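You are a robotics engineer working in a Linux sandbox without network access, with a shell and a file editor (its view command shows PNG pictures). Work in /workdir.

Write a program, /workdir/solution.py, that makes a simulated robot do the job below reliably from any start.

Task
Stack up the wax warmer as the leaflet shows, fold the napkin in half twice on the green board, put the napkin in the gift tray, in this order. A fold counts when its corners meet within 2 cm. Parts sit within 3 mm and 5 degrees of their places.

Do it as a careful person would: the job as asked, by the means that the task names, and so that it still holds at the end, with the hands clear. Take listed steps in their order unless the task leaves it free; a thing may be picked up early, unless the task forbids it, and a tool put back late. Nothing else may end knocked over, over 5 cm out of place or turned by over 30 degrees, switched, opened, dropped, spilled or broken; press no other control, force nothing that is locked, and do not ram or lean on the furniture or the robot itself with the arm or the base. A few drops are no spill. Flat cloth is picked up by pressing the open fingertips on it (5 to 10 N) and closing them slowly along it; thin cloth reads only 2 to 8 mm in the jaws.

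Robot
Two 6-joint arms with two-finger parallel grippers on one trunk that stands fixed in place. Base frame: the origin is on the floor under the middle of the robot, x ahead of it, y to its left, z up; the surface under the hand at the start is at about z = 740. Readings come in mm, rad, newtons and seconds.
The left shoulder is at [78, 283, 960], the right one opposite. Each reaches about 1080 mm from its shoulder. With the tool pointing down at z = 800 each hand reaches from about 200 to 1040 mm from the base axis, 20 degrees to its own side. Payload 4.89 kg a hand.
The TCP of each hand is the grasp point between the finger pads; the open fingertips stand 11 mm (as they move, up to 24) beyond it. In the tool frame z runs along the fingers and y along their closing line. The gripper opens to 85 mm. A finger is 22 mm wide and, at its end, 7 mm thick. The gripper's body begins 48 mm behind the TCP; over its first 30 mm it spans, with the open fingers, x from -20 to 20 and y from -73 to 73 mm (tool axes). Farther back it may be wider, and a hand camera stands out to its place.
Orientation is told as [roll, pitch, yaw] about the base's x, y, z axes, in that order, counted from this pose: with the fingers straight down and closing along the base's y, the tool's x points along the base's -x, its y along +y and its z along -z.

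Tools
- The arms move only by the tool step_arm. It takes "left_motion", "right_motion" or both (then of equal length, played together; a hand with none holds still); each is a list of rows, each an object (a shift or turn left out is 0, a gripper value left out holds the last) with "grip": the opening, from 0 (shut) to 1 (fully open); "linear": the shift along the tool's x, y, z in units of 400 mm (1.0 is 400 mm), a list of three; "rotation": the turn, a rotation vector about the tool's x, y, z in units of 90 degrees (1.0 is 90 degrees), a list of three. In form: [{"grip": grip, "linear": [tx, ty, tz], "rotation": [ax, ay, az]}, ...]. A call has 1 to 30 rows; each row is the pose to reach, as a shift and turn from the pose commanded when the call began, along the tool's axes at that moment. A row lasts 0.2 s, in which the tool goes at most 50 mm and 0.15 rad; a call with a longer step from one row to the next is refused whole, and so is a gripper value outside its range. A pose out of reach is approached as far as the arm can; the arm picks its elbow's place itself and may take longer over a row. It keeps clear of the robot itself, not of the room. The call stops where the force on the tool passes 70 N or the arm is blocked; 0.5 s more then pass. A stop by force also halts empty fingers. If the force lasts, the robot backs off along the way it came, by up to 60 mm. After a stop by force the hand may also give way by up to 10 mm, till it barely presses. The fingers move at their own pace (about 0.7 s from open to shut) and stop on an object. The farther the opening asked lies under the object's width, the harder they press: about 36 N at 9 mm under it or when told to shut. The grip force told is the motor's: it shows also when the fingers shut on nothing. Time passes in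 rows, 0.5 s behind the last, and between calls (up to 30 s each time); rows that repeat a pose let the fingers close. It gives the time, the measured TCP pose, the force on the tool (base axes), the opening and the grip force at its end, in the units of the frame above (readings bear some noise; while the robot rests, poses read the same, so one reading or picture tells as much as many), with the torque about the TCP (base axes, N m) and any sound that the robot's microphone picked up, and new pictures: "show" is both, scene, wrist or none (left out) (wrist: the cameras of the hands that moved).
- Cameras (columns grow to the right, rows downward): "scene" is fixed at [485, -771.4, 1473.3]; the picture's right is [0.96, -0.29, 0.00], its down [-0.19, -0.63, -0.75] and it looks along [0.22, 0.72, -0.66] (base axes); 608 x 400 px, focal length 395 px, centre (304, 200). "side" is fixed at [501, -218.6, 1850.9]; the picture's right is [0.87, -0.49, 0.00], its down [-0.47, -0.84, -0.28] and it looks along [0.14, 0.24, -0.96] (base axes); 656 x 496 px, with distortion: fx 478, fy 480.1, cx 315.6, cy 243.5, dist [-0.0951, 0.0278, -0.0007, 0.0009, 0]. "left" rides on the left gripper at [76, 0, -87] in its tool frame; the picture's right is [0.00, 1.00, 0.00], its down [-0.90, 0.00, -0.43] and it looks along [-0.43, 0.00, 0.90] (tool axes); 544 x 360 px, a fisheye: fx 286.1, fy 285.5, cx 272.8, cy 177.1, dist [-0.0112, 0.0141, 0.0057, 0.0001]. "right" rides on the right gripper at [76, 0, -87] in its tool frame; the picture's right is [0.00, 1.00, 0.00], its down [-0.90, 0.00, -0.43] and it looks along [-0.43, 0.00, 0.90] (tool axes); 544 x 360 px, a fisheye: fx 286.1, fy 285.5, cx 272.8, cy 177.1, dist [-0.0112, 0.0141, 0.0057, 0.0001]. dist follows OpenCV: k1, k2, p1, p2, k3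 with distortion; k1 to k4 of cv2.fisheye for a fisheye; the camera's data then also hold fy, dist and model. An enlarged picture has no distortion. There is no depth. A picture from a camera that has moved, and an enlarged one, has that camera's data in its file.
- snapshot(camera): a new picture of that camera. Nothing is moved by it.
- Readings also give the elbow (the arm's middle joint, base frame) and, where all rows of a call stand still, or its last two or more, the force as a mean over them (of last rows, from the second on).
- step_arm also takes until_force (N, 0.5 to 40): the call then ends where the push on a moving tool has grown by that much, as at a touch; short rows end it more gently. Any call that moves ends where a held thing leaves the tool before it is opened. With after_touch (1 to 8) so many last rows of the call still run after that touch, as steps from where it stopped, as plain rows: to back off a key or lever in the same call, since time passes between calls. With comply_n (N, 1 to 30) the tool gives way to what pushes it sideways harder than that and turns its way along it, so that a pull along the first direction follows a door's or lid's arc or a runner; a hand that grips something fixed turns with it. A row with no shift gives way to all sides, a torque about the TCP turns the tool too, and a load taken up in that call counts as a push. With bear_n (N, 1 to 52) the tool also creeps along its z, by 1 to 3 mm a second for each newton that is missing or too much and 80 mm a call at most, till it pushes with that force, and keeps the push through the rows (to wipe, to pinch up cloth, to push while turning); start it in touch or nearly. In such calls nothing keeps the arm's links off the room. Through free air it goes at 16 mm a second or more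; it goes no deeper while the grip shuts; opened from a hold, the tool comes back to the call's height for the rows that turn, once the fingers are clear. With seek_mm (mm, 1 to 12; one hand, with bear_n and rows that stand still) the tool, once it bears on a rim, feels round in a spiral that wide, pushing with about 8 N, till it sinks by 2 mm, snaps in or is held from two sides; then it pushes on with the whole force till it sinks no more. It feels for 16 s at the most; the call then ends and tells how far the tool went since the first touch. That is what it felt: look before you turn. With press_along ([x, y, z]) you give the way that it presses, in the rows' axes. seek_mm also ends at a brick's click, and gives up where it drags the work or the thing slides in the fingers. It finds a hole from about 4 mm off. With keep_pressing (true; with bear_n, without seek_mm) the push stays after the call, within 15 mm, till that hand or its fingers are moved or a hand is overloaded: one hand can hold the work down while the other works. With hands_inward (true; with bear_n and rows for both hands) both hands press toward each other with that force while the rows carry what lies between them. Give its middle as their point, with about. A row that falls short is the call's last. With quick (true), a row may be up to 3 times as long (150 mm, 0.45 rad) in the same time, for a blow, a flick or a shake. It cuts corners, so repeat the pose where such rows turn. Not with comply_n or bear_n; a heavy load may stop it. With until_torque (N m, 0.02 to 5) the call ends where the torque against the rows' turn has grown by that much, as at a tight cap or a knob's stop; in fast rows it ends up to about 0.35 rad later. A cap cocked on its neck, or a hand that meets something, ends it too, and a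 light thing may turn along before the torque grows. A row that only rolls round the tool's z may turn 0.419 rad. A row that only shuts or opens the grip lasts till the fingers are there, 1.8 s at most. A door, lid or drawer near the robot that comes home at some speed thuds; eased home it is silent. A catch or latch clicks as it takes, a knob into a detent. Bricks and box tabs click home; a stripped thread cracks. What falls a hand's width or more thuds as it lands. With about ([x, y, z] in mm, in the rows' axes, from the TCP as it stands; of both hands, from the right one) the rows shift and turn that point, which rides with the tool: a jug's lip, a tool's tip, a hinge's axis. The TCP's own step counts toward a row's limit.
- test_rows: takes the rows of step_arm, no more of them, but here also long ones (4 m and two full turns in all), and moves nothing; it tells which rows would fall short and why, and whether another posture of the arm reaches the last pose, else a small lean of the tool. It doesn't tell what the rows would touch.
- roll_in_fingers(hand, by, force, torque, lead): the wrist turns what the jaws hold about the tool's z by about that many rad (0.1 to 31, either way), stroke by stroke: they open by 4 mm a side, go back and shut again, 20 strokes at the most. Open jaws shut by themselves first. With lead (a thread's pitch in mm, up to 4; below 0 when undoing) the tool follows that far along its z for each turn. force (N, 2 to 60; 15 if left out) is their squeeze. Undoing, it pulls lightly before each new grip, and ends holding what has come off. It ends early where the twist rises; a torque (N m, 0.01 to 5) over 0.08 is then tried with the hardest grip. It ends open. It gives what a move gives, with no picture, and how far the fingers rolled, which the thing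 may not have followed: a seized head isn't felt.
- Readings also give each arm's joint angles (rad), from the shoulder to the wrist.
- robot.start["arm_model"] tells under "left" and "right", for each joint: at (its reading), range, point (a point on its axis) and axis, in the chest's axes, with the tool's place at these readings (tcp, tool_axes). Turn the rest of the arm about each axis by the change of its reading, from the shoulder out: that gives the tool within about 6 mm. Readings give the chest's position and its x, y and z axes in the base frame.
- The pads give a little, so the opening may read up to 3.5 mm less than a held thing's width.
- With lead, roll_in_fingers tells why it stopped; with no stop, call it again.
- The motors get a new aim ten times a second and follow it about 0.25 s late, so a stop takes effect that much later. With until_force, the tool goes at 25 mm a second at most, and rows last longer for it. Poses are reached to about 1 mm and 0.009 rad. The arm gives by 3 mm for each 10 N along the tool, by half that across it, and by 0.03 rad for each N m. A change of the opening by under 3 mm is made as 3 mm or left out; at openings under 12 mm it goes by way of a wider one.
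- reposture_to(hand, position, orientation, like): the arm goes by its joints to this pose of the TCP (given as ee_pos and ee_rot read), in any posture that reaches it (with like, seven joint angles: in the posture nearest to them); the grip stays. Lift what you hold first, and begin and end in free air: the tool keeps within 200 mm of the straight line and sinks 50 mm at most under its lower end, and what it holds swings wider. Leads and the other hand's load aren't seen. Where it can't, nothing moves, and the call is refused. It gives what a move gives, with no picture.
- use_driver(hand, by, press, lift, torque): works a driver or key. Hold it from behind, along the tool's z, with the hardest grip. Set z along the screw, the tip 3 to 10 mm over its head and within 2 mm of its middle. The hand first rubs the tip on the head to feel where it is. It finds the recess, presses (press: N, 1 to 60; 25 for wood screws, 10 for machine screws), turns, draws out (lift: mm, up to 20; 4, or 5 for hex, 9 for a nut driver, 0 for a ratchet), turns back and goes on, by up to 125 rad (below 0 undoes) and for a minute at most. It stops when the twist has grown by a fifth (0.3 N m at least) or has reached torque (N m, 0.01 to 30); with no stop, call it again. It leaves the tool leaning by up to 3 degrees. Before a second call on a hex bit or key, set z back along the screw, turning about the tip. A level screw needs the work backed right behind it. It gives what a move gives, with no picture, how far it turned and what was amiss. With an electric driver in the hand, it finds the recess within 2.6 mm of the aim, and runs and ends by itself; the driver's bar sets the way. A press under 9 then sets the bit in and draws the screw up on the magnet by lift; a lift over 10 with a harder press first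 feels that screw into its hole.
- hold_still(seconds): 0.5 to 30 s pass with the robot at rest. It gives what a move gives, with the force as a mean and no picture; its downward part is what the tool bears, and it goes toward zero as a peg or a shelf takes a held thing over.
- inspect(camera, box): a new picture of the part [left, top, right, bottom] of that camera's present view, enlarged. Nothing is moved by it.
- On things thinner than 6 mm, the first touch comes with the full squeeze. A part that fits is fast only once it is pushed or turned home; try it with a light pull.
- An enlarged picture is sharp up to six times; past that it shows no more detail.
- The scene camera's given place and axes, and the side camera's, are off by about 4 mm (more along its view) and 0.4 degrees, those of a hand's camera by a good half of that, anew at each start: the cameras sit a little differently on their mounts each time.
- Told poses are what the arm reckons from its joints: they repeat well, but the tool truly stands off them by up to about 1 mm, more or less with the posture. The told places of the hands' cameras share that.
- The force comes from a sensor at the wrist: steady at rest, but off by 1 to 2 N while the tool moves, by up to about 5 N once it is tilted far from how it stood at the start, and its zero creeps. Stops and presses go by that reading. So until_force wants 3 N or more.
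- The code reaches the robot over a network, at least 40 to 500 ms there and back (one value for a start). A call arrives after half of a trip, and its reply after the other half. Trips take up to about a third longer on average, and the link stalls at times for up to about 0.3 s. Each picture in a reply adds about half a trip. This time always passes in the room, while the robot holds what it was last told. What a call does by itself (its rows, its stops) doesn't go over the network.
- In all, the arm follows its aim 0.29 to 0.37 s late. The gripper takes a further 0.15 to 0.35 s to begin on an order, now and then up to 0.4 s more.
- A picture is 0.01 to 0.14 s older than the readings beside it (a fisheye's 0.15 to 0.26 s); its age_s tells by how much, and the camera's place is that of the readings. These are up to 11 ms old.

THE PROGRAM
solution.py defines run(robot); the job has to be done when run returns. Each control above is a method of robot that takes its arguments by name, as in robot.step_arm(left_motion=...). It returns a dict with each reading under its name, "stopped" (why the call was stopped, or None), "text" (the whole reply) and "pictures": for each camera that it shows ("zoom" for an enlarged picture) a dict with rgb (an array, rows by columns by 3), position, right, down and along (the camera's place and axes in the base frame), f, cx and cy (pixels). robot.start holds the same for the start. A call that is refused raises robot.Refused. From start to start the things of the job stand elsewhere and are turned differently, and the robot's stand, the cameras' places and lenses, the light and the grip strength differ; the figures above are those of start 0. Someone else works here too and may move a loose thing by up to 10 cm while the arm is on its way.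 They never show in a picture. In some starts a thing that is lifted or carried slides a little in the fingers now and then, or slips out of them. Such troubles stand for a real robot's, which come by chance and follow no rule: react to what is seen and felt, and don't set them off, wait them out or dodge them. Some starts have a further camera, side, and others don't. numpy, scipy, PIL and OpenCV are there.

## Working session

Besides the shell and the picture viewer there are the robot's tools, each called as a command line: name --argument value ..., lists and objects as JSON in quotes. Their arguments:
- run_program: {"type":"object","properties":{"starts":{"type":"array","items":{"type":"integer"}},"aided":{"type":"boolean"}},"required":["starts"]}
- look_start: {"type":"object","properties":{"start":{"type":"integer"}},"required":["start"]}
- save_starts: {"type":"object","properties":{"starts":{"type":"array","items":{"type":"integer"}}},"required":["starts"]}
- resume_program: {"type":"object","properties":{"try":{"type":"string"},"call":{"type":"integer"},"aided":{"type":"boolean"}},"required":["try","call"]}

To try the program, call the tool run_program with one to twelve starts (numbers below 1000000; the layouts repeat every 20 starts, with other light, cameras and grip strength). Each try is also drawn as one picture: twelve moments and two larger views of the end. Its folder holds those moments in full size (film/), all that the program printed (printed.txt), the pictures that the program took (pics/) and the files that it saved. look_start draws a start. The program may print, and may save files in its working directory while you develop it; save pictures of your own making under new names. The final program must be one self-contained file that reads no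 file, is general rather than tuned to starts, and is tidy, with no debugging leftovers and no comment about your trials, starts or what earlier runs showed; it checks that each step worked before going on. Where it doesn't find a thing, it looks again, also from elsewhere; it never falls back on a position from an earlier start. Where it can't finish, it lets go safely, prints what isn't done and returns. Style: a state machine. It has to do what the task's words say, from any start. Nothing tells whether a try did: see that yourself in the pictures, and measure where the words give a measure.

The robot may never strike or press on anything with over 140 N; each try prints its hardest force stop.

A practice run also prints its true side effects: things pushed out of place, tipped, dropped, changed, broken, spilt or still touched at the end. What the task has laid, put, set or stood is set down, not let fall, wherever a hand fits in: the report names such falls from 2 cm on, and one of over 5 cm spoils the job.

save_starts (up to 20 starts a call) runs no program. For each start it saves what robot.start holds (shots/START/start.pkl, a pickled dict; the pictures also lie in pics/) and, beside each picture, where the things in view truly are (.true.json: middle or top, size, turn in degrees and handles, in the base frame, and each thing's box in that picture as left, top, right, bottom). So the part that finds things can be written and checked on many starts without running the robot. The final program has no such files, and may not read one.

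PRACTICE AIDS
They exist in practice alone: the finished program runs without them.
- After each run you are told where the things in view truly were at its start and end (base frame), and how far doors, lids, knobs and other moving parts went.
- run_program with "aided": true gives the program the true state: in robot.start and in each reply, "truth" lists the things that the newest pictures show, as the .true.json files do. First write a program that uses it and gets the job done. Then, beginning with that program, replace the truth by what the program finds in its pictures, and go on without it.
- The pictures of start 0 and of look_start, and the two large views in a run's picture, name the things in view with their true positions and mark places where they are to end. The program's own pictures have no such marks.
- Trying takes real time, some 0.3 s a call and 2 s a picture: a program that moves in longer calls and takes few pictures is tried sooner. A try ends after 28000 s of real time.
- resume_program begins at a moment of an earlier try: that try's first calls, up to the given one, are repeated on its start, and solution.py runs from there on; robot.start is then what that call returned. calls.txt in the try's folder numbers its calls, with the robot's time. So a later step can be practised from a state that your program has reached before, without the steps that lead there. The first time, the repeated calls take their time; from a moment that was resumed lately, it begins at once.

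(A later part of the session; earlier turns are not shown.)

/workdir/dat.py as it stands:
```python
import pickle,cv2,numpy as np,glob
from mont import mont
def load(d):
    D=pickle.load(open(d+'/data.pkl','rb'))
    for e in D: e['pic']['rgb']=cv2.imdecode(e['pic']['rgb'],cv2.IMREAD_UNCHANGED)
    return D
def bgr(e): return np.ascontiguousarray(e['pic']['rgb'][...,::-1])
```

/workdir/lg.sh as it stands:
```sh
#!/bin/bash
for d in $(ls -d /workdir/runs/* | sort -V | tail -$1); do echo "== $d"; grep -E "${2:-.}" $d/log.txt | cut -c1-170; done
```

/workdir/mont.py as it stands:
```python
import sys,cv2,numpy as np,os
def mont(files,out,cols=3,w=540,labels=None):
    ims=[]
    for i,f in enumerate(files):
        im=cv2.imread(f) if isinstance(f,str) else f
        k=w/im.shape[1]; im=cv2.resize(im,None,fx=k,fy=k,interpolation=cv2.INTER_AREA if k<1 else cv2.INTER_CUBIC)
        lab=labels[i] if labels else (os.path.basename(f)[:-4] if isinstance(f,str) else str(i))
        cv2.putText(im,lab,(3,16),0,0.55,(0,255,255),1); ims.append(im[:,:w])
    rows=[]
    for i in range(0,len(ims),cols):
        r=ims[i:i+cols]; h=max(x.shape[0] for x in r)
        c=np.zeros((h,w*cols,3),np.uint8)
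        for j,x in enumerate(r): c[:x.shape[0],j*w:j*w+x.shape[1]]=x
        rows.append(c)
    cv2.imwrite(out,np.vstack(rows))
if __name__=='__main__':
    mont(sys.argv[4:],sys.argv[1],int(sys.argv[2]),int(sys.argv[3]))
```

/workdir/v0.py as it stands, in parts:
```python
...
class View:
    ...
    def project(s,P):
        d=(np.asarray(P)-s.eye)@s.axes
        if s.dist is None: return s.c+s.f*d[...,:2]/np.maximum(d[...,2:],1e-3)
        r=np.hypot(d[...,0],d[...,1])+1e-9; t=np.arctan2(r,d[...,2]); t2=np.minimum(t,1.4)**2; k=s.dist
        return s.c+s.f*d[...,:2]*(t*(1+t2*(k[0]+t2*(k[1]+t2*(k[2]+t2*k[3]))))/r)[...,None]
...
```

run_program --starts '[401,402,425,427,446,450,469,473]' --aided true

```text
start 401: the program ran to its end; ended at 191 s after 79 calls; force stops 0; side effects: none; picture: runs/022_start401/film.png
truly, at the start (base frame, mm): warmer foot middle [736.0, 329.0, 750.0], turned 72.0 degrees; tealight cup middle [767.0, 620.0, 749.0], turned 41.0 degrees; tealight middle [591.0, 537.0, 756.0], turned -24.0 degrees; warmer sleeve middle [611.0, 356.0, 775.0], turned 21.0 degrees; copper collar middle [894.0, 340.0, 749.0], turned 63.0 degrees; melting dish middle [899.0, 557.0, 750.0], turned 68.0 degrees; wax tart middle [640.0, 441.0, 748.0], turned -170.0 degrees; pierced dome middle [812.0, 477.0, 760.0], turned 91.0 degrees; napkin middle [730.0, 75.0, 744.0], its own corners [[581.0, 217.0, 745.0], [587.0, -64.0, 745.0], [871.0, -62.0, 745.0], [864.0, 219.0, 745.0]], 100% lying open; green board top [710.0, 80.0, 744.0], turned -90.0 degrees; gift tray top [674.0, -235.0, 745.0], turned -93.0 degrees; gift tray middle [674.0, -235.0, 751.0], turned -93.0 degrees; wax tablet middle [705.0, 820.0, 789.0], turned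 -82.0 degrees
truly, at the end (base frame, mm): warmer foot middle [736.0, 329.0, 750.0], turned 72.0 degrees; tealight cup middle [767.0, 620.0, 749.0], turned 41.0 degrees; tealight middle [591.0, 537.0, 756.0], turned -24.0 degrees; warmer sleeve middle [611.0, 356.0, 775.0], turned 21.0 degrees; copper collar middle [894.0, 340.0, 749.0], turned 63.0 degrees; melting dish middle [899.0, 557.0, 750.0], turned 68.0 degrees; wax tart middle [640.0, 441.0, 748.0], turned -170.0 degrees; pierced dome middle [812.0, 477.0, 760.0], turned 91.0 degrees; napkin middle [697.0, -242.0, 755.0], its own corners [[636.0, -202.0, 746.0], [614.0, -252.0, 749.0], [622.0, -233.0, 746.0], [655.0, -236.0, 745.0]], 23% lying open; green board top [710.0, 80.0, 744.0], turned -90.0 degrees; gift tray top [674.0, -235.0, 745.0], turned -93.0 degrees; gift tray middle [674.0, -235.0, 751.0], turned -93.0 degrees

start 402: the program ran to its end; ended at 200 s after 80 calls; force stops 0; side effects: none; picture: runs/022_start402/film.png
truly, at the start (base frame, mm): warmer foot middle [743.0, 181.0, 750.0], turned 16.0 degrees; tealight cup middle [598.0, 156.0, 749.0], turned 165.0 degrees; tealight middle [848.0, 404.0, 756.0], turned -18.0 degrees; warmer sleeve middle [710.0, 287.0, 775.0], turned -91.0 degrees; copper collar middle [896.0, 222.0, 749.0], turned 101.0 degrees; melting dish middle [928.0, 312.0, 750.0], turned 38.0 degrees; wax tart middle [628.0, 260.0, 748.0], turned 148.0 degrees; pierced dome middle [624.0, 411.0, 760.0], turned 13.0 degrees; napkin middle [749.0, -82.0, 744.0], its own corners [[588.0, 46.0, 745.0], [619.0, -233.0, 745.0], [902.0, -206.0, 745.0], [870.0, 74.0, 745.0]], 100% lying open; green board top [760.0, -70.0, 744.0],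 turned -90.0 degrees; gift tray top [684.0, -377.0, 745.0], turned -92.0 degrees; gift tray middle [684.0, -377.0, 751.0], turned -92.0 degrees
truly, at the end (base frame, mm): warmer foot middle [743.0, 181.0, 750.0], turned 16.0 degrees; tealight cup middle [598.0, 156.0, 749.0], turned 165.0 degrees; tealight middle [848.0, 404.0, 756.0], turned -18.0 degrees; warmer sleeve middle [710.0, 287.0, 775.0], turned -91.0 degrees; copper collar middle [896.0, 222.0, 749.0], turned 101.0 degrees; melting dish middle [928.0, 312.0, 750.0], turned 38.0 degrees; wax tart middle [628.0, 260.0, 748.0], turned 148.0 degrees; pierced dome middle [624.0, 411.0, 760.0], turned 13.0 degrees; napkin middle [680.0, -363.0, 751.0], its own corners [[591.0, -416.0, 746.0], [619.0, -428.0, 751.0], [621.0, -432.0, 751.0], [606.0, -426.0, 746.0]], 28% lying open; green board top [760.0, -70.0, 744.0], turned -90.0 degrees; gift tray top [684.0, -377.0, 745.0], turned -92.0 degrees; gift tray middle [684.0, -377.0, 751.0], turned -92.0 degrees

start 425: the program ran to its end; ended at 219 s after 79 calls; force stops 0; side effects: none; picture: runs/022_start425/film.png
truly, at the start (base frame, mm): warmer foot middle [593.0, 191.0, 750.0], turned -23.0 degrees; tealight cup middle [488.0, 136.0, 749.0], turned 76.0 degrees; tealight middle [547.0, 314.0, 756.0], turned 45.0 degrees; warmer sleeve middle [652.0, 431.0, 775.0], turned 28.0 degrees; copper collar middle [773.0, 224.0, 749.0], turned -44.0 degrees; melting dish middle [819.0, 115.0, 750.0], turned -3.0 degrees; wax tart middle [730.0, 115.0, 748.0], turned -89.0 degrees; pierced dome middle [810.0, 401.0, 760.0], turned -162.0 degrees; napkin middle [630.0, -131.0, 744.0], its own corners [[488.0, 18.0,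 745.0], [481.0, -263.0, 745.0], [764.0, -275.0, 745.0], [771.0, 6.0, 745.0]], 100% lying open; green board top [660.0, -120.0, 744.0], turned -90.0 degrees; gift tray top [609.0, -428.0, 745.0], turned -96.0 degrees; gift tray middle [609.0, -428.0, 751.0], turned -96.0 degrees
truly, at the end (base frame, mm): warmer foot middle [593.0, 191.0, 750.0], turned -23.0 degrees; tealight cup middle [488.0, 136.0, 749.0], turned 76.0 degrees; tealight middle [547.0, 314.0, 756.0], turned 45.0 degrees; warmer sleeve middle [652.0, 431.0, 775.0], turned 28.0 degrees; copper collar middle [773.0, 224.0, 749.0], turned -44.0 degrees; melting dish middle [819.0, 115.0, 750.0], turned -3.0 degrees; wax tart middle [730.0, 115.0, 748.0], turned -89.0 degrees; pierced dome middle [810.0, 401.0, 760.0], turned -162.0 degrees; napkin middle [614.0, -420.0, 749.0], its own corners [[543.0, -491.0, 746.0], [545.0, -478.0, 747.0], [567.0, -498.0, 751.0], [557.0, -498.0, 746.0]], 27% lying open; green board top [660.0, -120.0, 744.0], turned -90.0 degrees; gift tray top [609.0, -428.0, 745.0], turned -96.0 degrees; gift tray middle [609.0, -428.0, 751.0], turned -96.0 degrees

start 427: the program ran to its end; ended at 205 s after 80 calls; force stops 0; side effects: none; picture: runs/022_start427/film.png
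truly, at the start (base frame, mm): warmer foot middle [636.0, 286.0, 750.0], turned -152.0 degrees; tealight cup middle [746.0, 153.0, 749.0], turned -97.0 degrees; tealight middle [785.0, 236.0, 756.0], turned 50.0 degrees; warmer sleeve middle [760.0, 330.0, 775.0], turned -53.0 degrees; copper collar middle [746.0, 481.0, 749.0], turned 53.0 degrees; melting dish middle [876.0, 267.0, 750.0], turned 101.0 degrees; wax tart middle [632.0, 447.0, 748.0], turned -145.0 degrees; pierced dome middle [875.0, 364.0, 760.0], turned 10.0 degrees; napkin middle [780.0, -79.0, 744.0], its own corners [[626.0, 58.0, 745.0], [642.0, -222.0, 745.0], [925.0, -212.0, 745.0], [909.0, 69.0, 745.0]], 100% lying open; green board top [760.0, -70.0, 744.0], turned -90.0 degrees; gift tray top [787.0, -393.0, 745.0], turned -84.0 degrees; wax tablet middle [755.0, 670.0, 789.0], turned -82.0 degrees; folded class t-shirt middle [802.0, 677.0, 771.0], turned -89.0 degrees; gift tray middle [787.0, -393.0, 751.0], turned -84.0 degrees; folded class t-shirt middle [794.0, 669.0, 750.0], turned -91.0 degrees
truly, at the end (base frame, mm): warmer foot middle [636.0, 286.0, 750.0], turned -152.0 degrees; tealight cup middle [746.0, 153.0, 749.0], turned -97.0 degrees; tealight middle [785.0, 236.0, 756.0], turned 50.0 degrees; warmer sleeve middle [760.0, 330.0, 775.0], turned -53.0 degrees; copper collar middle [746.0, 481.0, 749.0], turned 53.0 degrees; melting dish middle [876.0, 267.0, 750.0], turned 101.0 degrees; wax tart middle [632.0, 447.0, 748.0], turned -145.0 degrees; pierced dome middle [875.0, 364.0, 760.0], turned 10.0 degrees; napkin middle [789.0, -386.0, 749.0], its own corners [[718.0, -450.0, 746.0], [722.0, -445.0, 749.0], [738.0, -460.0, 754.0], [727.0, -460.0, 746.0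]], 27% lying open; green board top [760.0, -70.0, 744.0], turned -90.0 degrees; gift tray top [787.0, -393.0, 745.0], turned -84.0 degrees; gift tray middle [787.0, -393.0, 751.0], turned -84.0 degrees

start 446: the program ran to its end; ended at 195 s after 79 calls; force stops 0; side effects: none; picture: runs/022_start446/film.png
truly, at the start (base frame, mm): warmer foot middle [709.0, 308.0, 750.0], turned -37.0 degrees; tealight cup middle [599.0, 502.0, 749.0], turned -176.0 degrees; tealight middle [584.0, 269.0, 756.0], turned 93.0 degrees; warmer sleeve middle [700.0, 556.0, 775.0], turned -8.0 degrees; copper collar middle [850.0, 349.0, 749.0], turned -26.0 degrees; melting dish middle [605.0, 421.0, 750.0], turned -99.0 degrees; wax tart middle [778.0, 411.0, 748.0], turned 89.0 degrees; pierced dome middle [831.0, 536.0, 760.0], turned 85.0 degrees; napkin middle [736.0, 24.0, 744.0], its own corners [[586.0, 165.0, 745.0], [594.0, -116.0, 745.0], [878.0, -112.0, 745.0], [869.0, 169.0, 745.0]], 100% lying open; green board top [710.0, 30.0, 744.0], turned -90.0 degrees; gift tray top [684.0, -283.0, 745.0], turned -83.0 degrees; wax tablet middle [705.0, 770.0, 789.0], turned -82.0 degrees; gift tray middle [684.0, -283.0, 751.0], turned -83.0 degrees; folded class t-shirt middle [752.0, 777.0, 771.0], turned -89.0 degrees; folded class t-shirt middle [744.0, 769.0, 750.0], turned -91.0 degrees
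truly, at the end (base frame, mm): warmer foot middle [709.0, 308.0, 750.0], turned -37.0 degrees; tealight cup middle [599.0, 502.0, 749.0], turned -176.0 degrees; tealight middle [584.0, 269.0, 756.0], turned 93.0 degrees; warmer sleeve middle [700.0, 556.0, 775.0], turned -8.0 degrees; copper collar middle [850.0, 349.0, 749.0], turned -26.0 degrees; melting dish middle [605.0, 421.0, 750.0], turned -99.0 degrees; wax tart middle [778.0, 411.0, 748.0], turned 89.0 degrees; pierced dome middle [831.0, 536.0, 760.0], turned 85.0 degrees; napkin middle [687.0, -308.0, 752.0], its own corners [[611.0, -223.0, 748.0], [618.0, -276.0, 746.0], [631.0, -246.0, 745.0], [619.0, -242.0, 747.0]], 27% lying open; green board top [710.0, 30.0, 744.0], turned -90.0 degrees; gift tray top [684.0, -283.0, 745.0], turned -83.0 degrees; gift tray middle [684.0, -283.0, 751.0], turned -83.0 degrees

start 450: the program ran to its end; ended at 225 s after 77 calls; force stops 0; side effects: none; picture: runs/022_start450/film.png
truly, at the start (base frame, mm): warmer foot middle [633.0, 242.0, 750.0], turned 112.0 degrees; tealight cup middle [524.0, 439.0, 749.0], turned -129.0 degrees; tealight middle [470.0, 275.0, 756.0], turned 38.0 degrees; warmer sleeve middle [775.0, 291.0, 775.0], turned -74.0 degrees; copper collar middle [683.0, 357.0, 749.0], turned -85.0 degrees; melting dish middle [802.0, 191.0, 750.0], turned 80.0 degrees; wax tart middle [646.0, 528.0, 748.0], turned 32.0 degrees; pierced dome middle [782.0, 395.0, 760.0], turned -149.0 degrees; napkin middle [598.0, -9.0, 744.0], its own corners [[453.0, 138.0, 745.0], [451.0, -144.0, 745.0], [735.0, -150.0, 745.0], [736.0, 131.0, 745.0]], 100% lying open; green board top [610.0, -20.0, 744.0], turned -90.0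 degrees; gift tray top [587.0, -322.0, 745.0], turned -87.0 degrees; gift tray middle [587.0, -322.0, 751.0], turned -87.0 degrees
truly, at the end (base frame, mm): warmer foot middle [633.0, 242.0, 750.0], turned 112.0 degrees; tealight cup middle [524.0, 439.0, 749.0], turned -129.0 degrees; tealight middle [470.0, 275.0, 756.0], turned 38.0 degrees; warmer sleeve middle [775.0, 291.0, 775.0], turned -74.0 degrees; copper collar middle [683.0, 357.0, 749.0], turned -85.0 degrees; melting dish middle [802.0, 191.0, 750.0], turned 80.0 degrees; wax tart middle [646.0, 528.0, 748.0], turned 32.0 degrees; pierced dome middle [782.0, 395.0, 760.0], turned -149.0 degrees; napkin middle [589.0, -327.0, 753.0], its own corners [[505.0, -253.0, 746.0], [534.0, -301.0, 746.0], [543.0, -276.0, 745.0], [513.0, -252.0, 749.0]], 27% lying open; green board top [610.0, -20.0, 744.0], turned -90.0 degrees; gift tray top [587.0, -322.0, 745.0], turned -87.0 degrees; gift tray middle [587.0, -322.0, 751.0], turned -87.0 degrees

start 469: the program ran to its end; ended at 209 s after 77 calls; force stops 0; side effects: none; picture: runs/022_start469/film.png
truly, at the start (base frame, mm): warmer foot middle [758.0, 332.0, 750.0], turned -146.0 degrees; tealight cup middle [597.0, 308.0, 749.0], turned -103.0 degrees; tealight middle [688.0, 456.0, 756.0], turned -16.0 degrees; warmer sleeve middle [623.0, 563.0, 775.0], turned -122.0 degrees; copper collar middle [879.0, 326.0, 749.0], turned 35.0 degrees; melting dish middle [920.0, 452.0, 750.0], turned -92.0 degrees; wax tart middle [628.0, 374.0, 748.0], turned 144.0 degrees; pierced dome middle [803.0, 498.0, 760.0], turned 72.0 degrees; napkin middle [762.0, 63.0, 744.0], its own corners [[623.0, 215.0, 745.0],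 [610.0, -66.0, 745.0], [893.0, -84.0, 745.0], [906.0, 198.0, 745.0]], 100% lying open; green board top [760.0, 80.0, 744.0], turned -90.0 degrees; gift tray top [696.0, -245.0, 745.0], turned -94.0 degrees; gift tray middle [696.0, -245.0, 751.0], turned -94.0 degrees
truly, at the end (base frame, mm): warmer foot middle [758.0, 332.0, 750.0], turned -146.0 degrees; tealight cup middle [597.0, 308.0, 749.0], turned -103.0 degrees; tealight middle [688.0, 456.0, 756.0], turned -16.0 degrees; warmer sleeve middle [623.0, 563.0, 775.0], turned -122.0 degrees; copper collar middle [879.0, 326.0, 749.0], turned 35.0 degrees; melting dish middle [920.0, 452.0, 750.0], turned -92.0 degrees; wax tart middle [628.0, 374.0, 748.0], turned 144.0 degrees; pierced dome middle [803.0, 498.0, 760.0], turned 72.0 degrees; napkin middle [691.0, -244.0, 751.0], its own corners [[616.0, -245.0, 750.0], [623.0, -136.0, 765.0], [651.0, -120.0, 763.0], [626.0, -247.0, 749.0]], 38% lying open; green board top [760.0, 80.0, 744.0], turned -90.0 degrees; gift tray top [696.0, -245.0, 745.0], turned -94.0 degrees; gift tray middle [696.0, -245.0, 751.0], turned -94.0 degrees

start 473: the program ran to its end; ended at 208 s after 77 calls; force stops 0; side effects: none; picture: runs/022_start473/film.png
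truly, at the start (base frame, mm): warmer foot middle [763.0, 259.0, 750.0], turned -79.0 degrees; tealight cup middle [645.0, 275.0, 749.0], turned 24.0 degrees; tealight middle [970.0, 331.0, 756.0], turned 123.0 degrees; warmer sleeve middle [681.0, 406.0, 775.0], turned -102.0 degrees; copper collar middle [864.0, 216.0, 749.0], turned -91.0 degrees; melting dish middle [862.0, 313.0, 750.0], turned 92.0 degrees; wax tart middle [861.0, 447.0, 748.0], turned 42.0 degrees; pierced dome middle [955.0, 425.0, 760.0], turned 161.0 degrees; napkin middle [736.0, -41.0, 744.0], its own corners [[593.0, 108.0, 745.0], [587.0, -173.0, 745.0], [870.0, -185.0, 745.0], [876.0, 97.0, 745.0]], 100% lying open; green board top [760.0, -20.0, 744.0], turned -90.0 degrees; gift tray top [707.0, -343.0, 745.0], turned -87.0 degrees; gift tray middle [707.0, -343.0, 751.0], turned -87.0 degrees; wax tablet middle [755.0, 720.0, 789.0], turned -82.0 degrees; folded class t-shirt middle [802.0, 727.0, 771.0], turned -89.0 degrees; folded class t-shirt middle [794.0, 719.0, 750.0], turned -91.0 degrees
truly, at the end (base frame, mm): warmer foot middle [763.0, 259.0, 750.0], turned -79.0 degrees; tealight cup middle [645.0, 275.0, 749.0], turned 24.0 degrees; tealight middle [970.0, 331.0, 756.0], turned 123.0 degrees; warmer sleeve middle [681.0, 406.0, 775.0], turned -102.0 degrees; copper collar middle [864.0, 216.0, 749.0], turned -91.0 degrees; melting dish middle [862.0, 313.0, 750.0], turned 92.0 degrees; wax tart middle [861.0, 447.0, 748.0], turned 42.0 degrees; pierced dome middle [955.0, 425.0, 760.0], turned 161.0 degrees; napkin middle [731.0, -300.0, 758.0], its own corners [[627.0, -305.0, 746.0], [661.0, -289.0, 747.0], [719.0, -182.0, 745.0], [751.0, -197.0, 746.0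]], 34% lying open; green board top [760.0, -20.0, 744.0], turned -90.0 degrees; gift tray top [707.0, -343.0, 745.0], turned -87.0 degrees; gift tray middle [707.0, -343.0, 751.0], turned -87.0 degrees
```

```bash
cd /workdir; ./lg.sh 8 'A1|F1|REL|GAP[23]|stopped' | tr '\n' ' ' | sed 's/== \/workdir\/runs\//\n/g' | sed 's/REL //g; s/, /,/g'; F=""; for d in runs/022*; do F="$F $(ls $d/pics/*_left.png | tail -3 | head -1) $(ls $d/pics/*_right.png | tail -1)"; done; python3 mont.py view/a.png 4 400 $F
```

```text
022_start401 A1 40 F1 [-6.  3.] [2. 3.] GAP2 left [4.8,5.5] GAP2 left [3.2,2.5] hang [(-7,3),(12,-15),(3,-20)] max 26 F2 [(-12,12),(9,-9),(-1,-21)] max 34 GAP3 5.1 hang3 [(-3,21),(-36,-21),(-34,-27)] max 56 GAP3 2.1 F3 [(-19,34),(-33,3),(-41,-16)] max 54 
022_start402 A1 30 F1 [-6.  3.] [-2.  2.] GAP2 right [6.0,2.4] GAP2 right [2.4,2.4] hang [(-9,3),(9,-19),(1,-23)] max 28 F2 [(-11,3),(8,-2),(0,0)] max 19 GAP3 6.4 hang3 [(-16,9),(23,-8),(32,-19)] max 55 GAP3 2.8 F3 [(-15,10),(15,-6),(13,-2)] max 34 
022_start425 A1 30 F1 [-6.  4.] [-3.  3.] GAP2 right [5.9,2.4] GAP2 right [2.8,2.4] hang [(-10,2),(10,-14),(2,-15)] max 25 F2 [(-12,3),(4,-4),(-2,-2)] max 17 GAP3 5.2 hang3 [(-6,11),(2,-28),(-16,-18)] max 39 GAP3 2.4 F3 [(-14,7),(10,0),(-12,20)] max 29 
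022_start427 A1 30 F1 [-4.  4.] [0. 4.] GAP2 right [5.3,2.5] GAP2 right [2.5,2.5] hang [(-8,3),(8,-17),(0,-18)] max 25 F2 [(-12,4),(4,-5),(-1,-3)] max 18 GAP3 4.5 hang3 [(10,24),(-2,-24),(-14,-12)] max 49 GAP3 2.5 F3 [(-9,10),(11,0),(-5,15)] max 22 
022_start446 A1 45 F1 [-4.  2.] [1. 3.] GAP2 left [2.4,2.4] GAP2 left [2.4,2.4] hang [(-8,13),(10,-8),(0,-10)] max 27 F2 [(-12,4),(6,-6),(0,-3)] max 20 GAP3 2.4 hang3 [(4,19),(-6,-29),(-17,-20)] max 49 GAP3 2.4 F3 [(-8,19),(12,-4),(-1,-34)] max 53 
022_start450 A1 45 F1 [-4.  2.] [0. 3.] GAP2 right [2.8,1.6] GAP2 right [2.4,1.6] hang [(-3,1),(6,-13),(2,-20)] max 21 F2 [(-9,8),(16,-1),(7,-1)] max 26 GAP3 7.6 hang3 [(-3,-6),(15,8),(6,-4)] max 22 GAP3 6.8 F3 [(-8,-1),(30,-24),(21,-49)] max 56 
022_start469 A1 30 F1 [-4.  4.] [-2.  3.] GAP2 left [5.5,2.2] GAP2 left [3.0,2.2] hang [(-9,3),(9,-19),(0,-23)] max 28 F2 [(-11,2),(7,-5),(-5,-9)] max 19 GAP3 2.2 hang3 [(-2,9),(-11,-37),(-28,-35)] max 51 GAP3 2.2 F3 [(-10,2),(25,127),(-3,111)] max 129 
022_start473 A1 30 F1 [-7.  3.] [0. 2.] GAP2 right [2.3,7.2] GAP2 right [2.0,2.0] hang [(7,1),(15,-35),(21,-32)] max 38 F2 [(-2,2),(6,-29),(13,-25)] max 32 GAP3 2.0 hang3 [(-28,19),(-10,-23),(-17,21)] max 45 GAP3 2.0 F3 [(-124,-108),(-32,15),(-90,-92)] max 164 
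```

View /workdir/view/a.png

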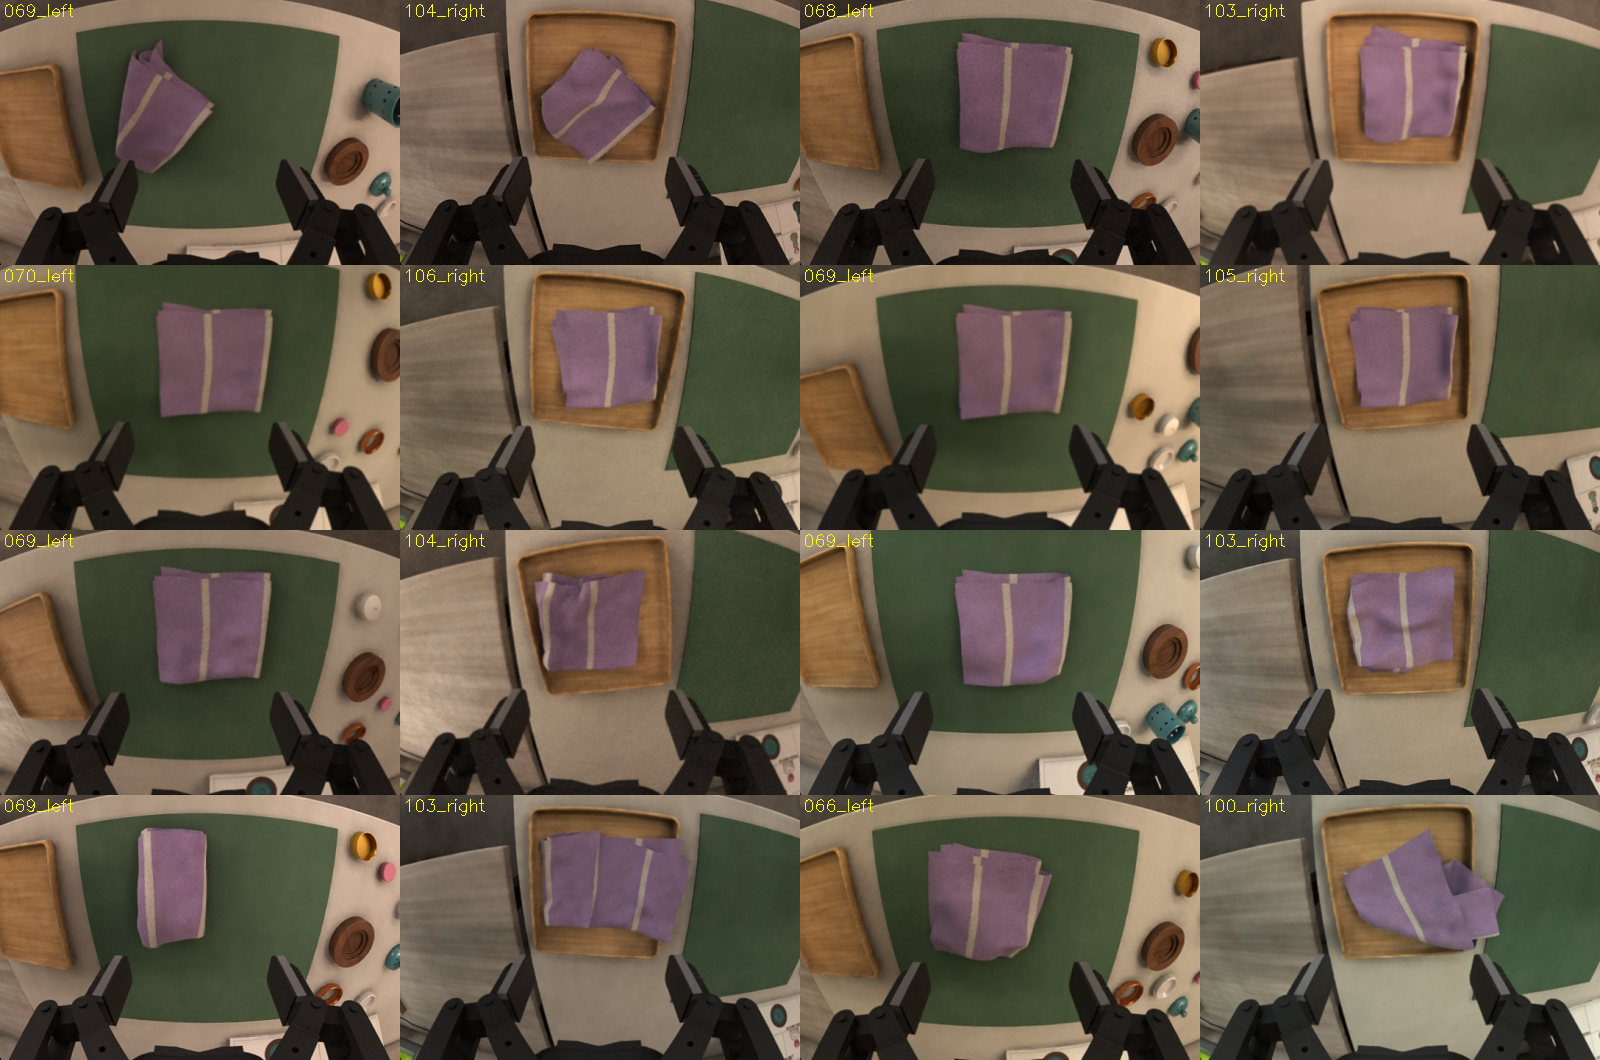

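```bash
cd /workdir && cat > t3.py <<'E'
from dat import *; from v0 import *
import sys
def top(e,c,half,k=3,z=746):
    v=View(e['pic'],e['pose'],e['gap']); a=np.arange(-half[0],half[0],1/k); b=np.arange(-half[1],half[1],1/k)
    P=np.stack([c[0]-a[:,None]+0*b,c[1]-b+0*a[:,None],np.full((len(a),len(b)),z)],-1)
    im=cv2.remap(bgr(e),v.project(P).astype(np.float32),None,cv2.INTER_CUBIC)
    for p in e['truth'].get('napkin',{}).get('own_corners',[]): cv2.circle(im,(int((c[1]-p[1]+half[1])*k),int((c[0]-p[0]+half[0])*k)),3,(0,0,255),-1)
    return im
if __name__=='__main__':
  ims=[];L=[]
  for d in sorted(glob.glob(sys.argv[1])):
    D=load(d)
    for e in [e for e in D if e['tag']==sys.argv[2]][:1]:
        C=np.array(e['truth']['napkin']['own_corners']); c=C.mean(0)+[68,0 if sys.argv[2] in('strip','edge') else 70,0]
        ims.append(top(e,c,(100,170) if sys.argv[2] in('strip','edge') else (100,100))); L.append(d[-3:])
  mont(ims,'view/a.png',int(sys.argv[3]),int(sys.argv[4]),L)
E
python3 t3.py 'runs/022_start4[047][0-37]' strip 2 760; grep -E "scan|shut|nap  " runs/022_start473/log.txt | cut -c1-150
```

```text
shut 24.9 ('l', [734.8, 82.2, 768.9], [1.1, -1.3, 5.5], 2.0, 16.3) ('r', [728.9, -168.9, 769.4], [-0.1, 1.4, 5.3], 2.0, 19.5)
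   nap  [[610, 108, 745], [605, -174, 745], [854, -184, 745], [858, 98, 745]] 758.0 0.92 d [282, 380, 249, 248, 371, 282]
   nap  [[609, 113, 745], [610, -169, 747], [610, -171, 746], [616, 110, 745]] 766.0 0.5 d [282, 284, 2, 7, 279, 281]
scan [[-75.2, 67.0, -6.6, -4.8], [-74.0, 68.5, -3.9, -7.8]]
shut 106.5 ('l', [611.4, -34.9, 770.6], [1.0, 0.9, 2.9], 2.3, 21.8) ('r', [737.9, -36.1, 770.2], [-0.3, -1.2, 5.4], 7.2, 4.1)
   nap  [[604, 92, 745], [625, -162, 746], [626, -164, 745], [610, 90, 745]] 767.0 0.47 d [254, 256, 2, 6, 252, 254]
   nap  [[608, -90, 745], [625, -119, 746], [619, -124, 745], [608, -98, 745]] 832.0 0.21 d [33, 35, 7, 8, 27, 28]
qscan [[np.float64(-99.0), np.float64(47.5)], [np.float64(-99.75), np.float64(52.5)]]
shut 183.0 ('r', [677.9, 20.7, 770.1], [-0.3, -0.3, 5.9], 2.0, 19.2)
   nap  [[617, -81, 745], [631, -97, 752], [626, -108, 751], [619, -82, 745]] 767.0 0.27 d [21, 28, 12, 2, 19, 26]
   nap  [[627, -302, 746], [662, -287, 748], [719, -182, 745], [751, -197, 746]] 790.0 0.32 d [38, 151, 119, 162, 126, 35]
```

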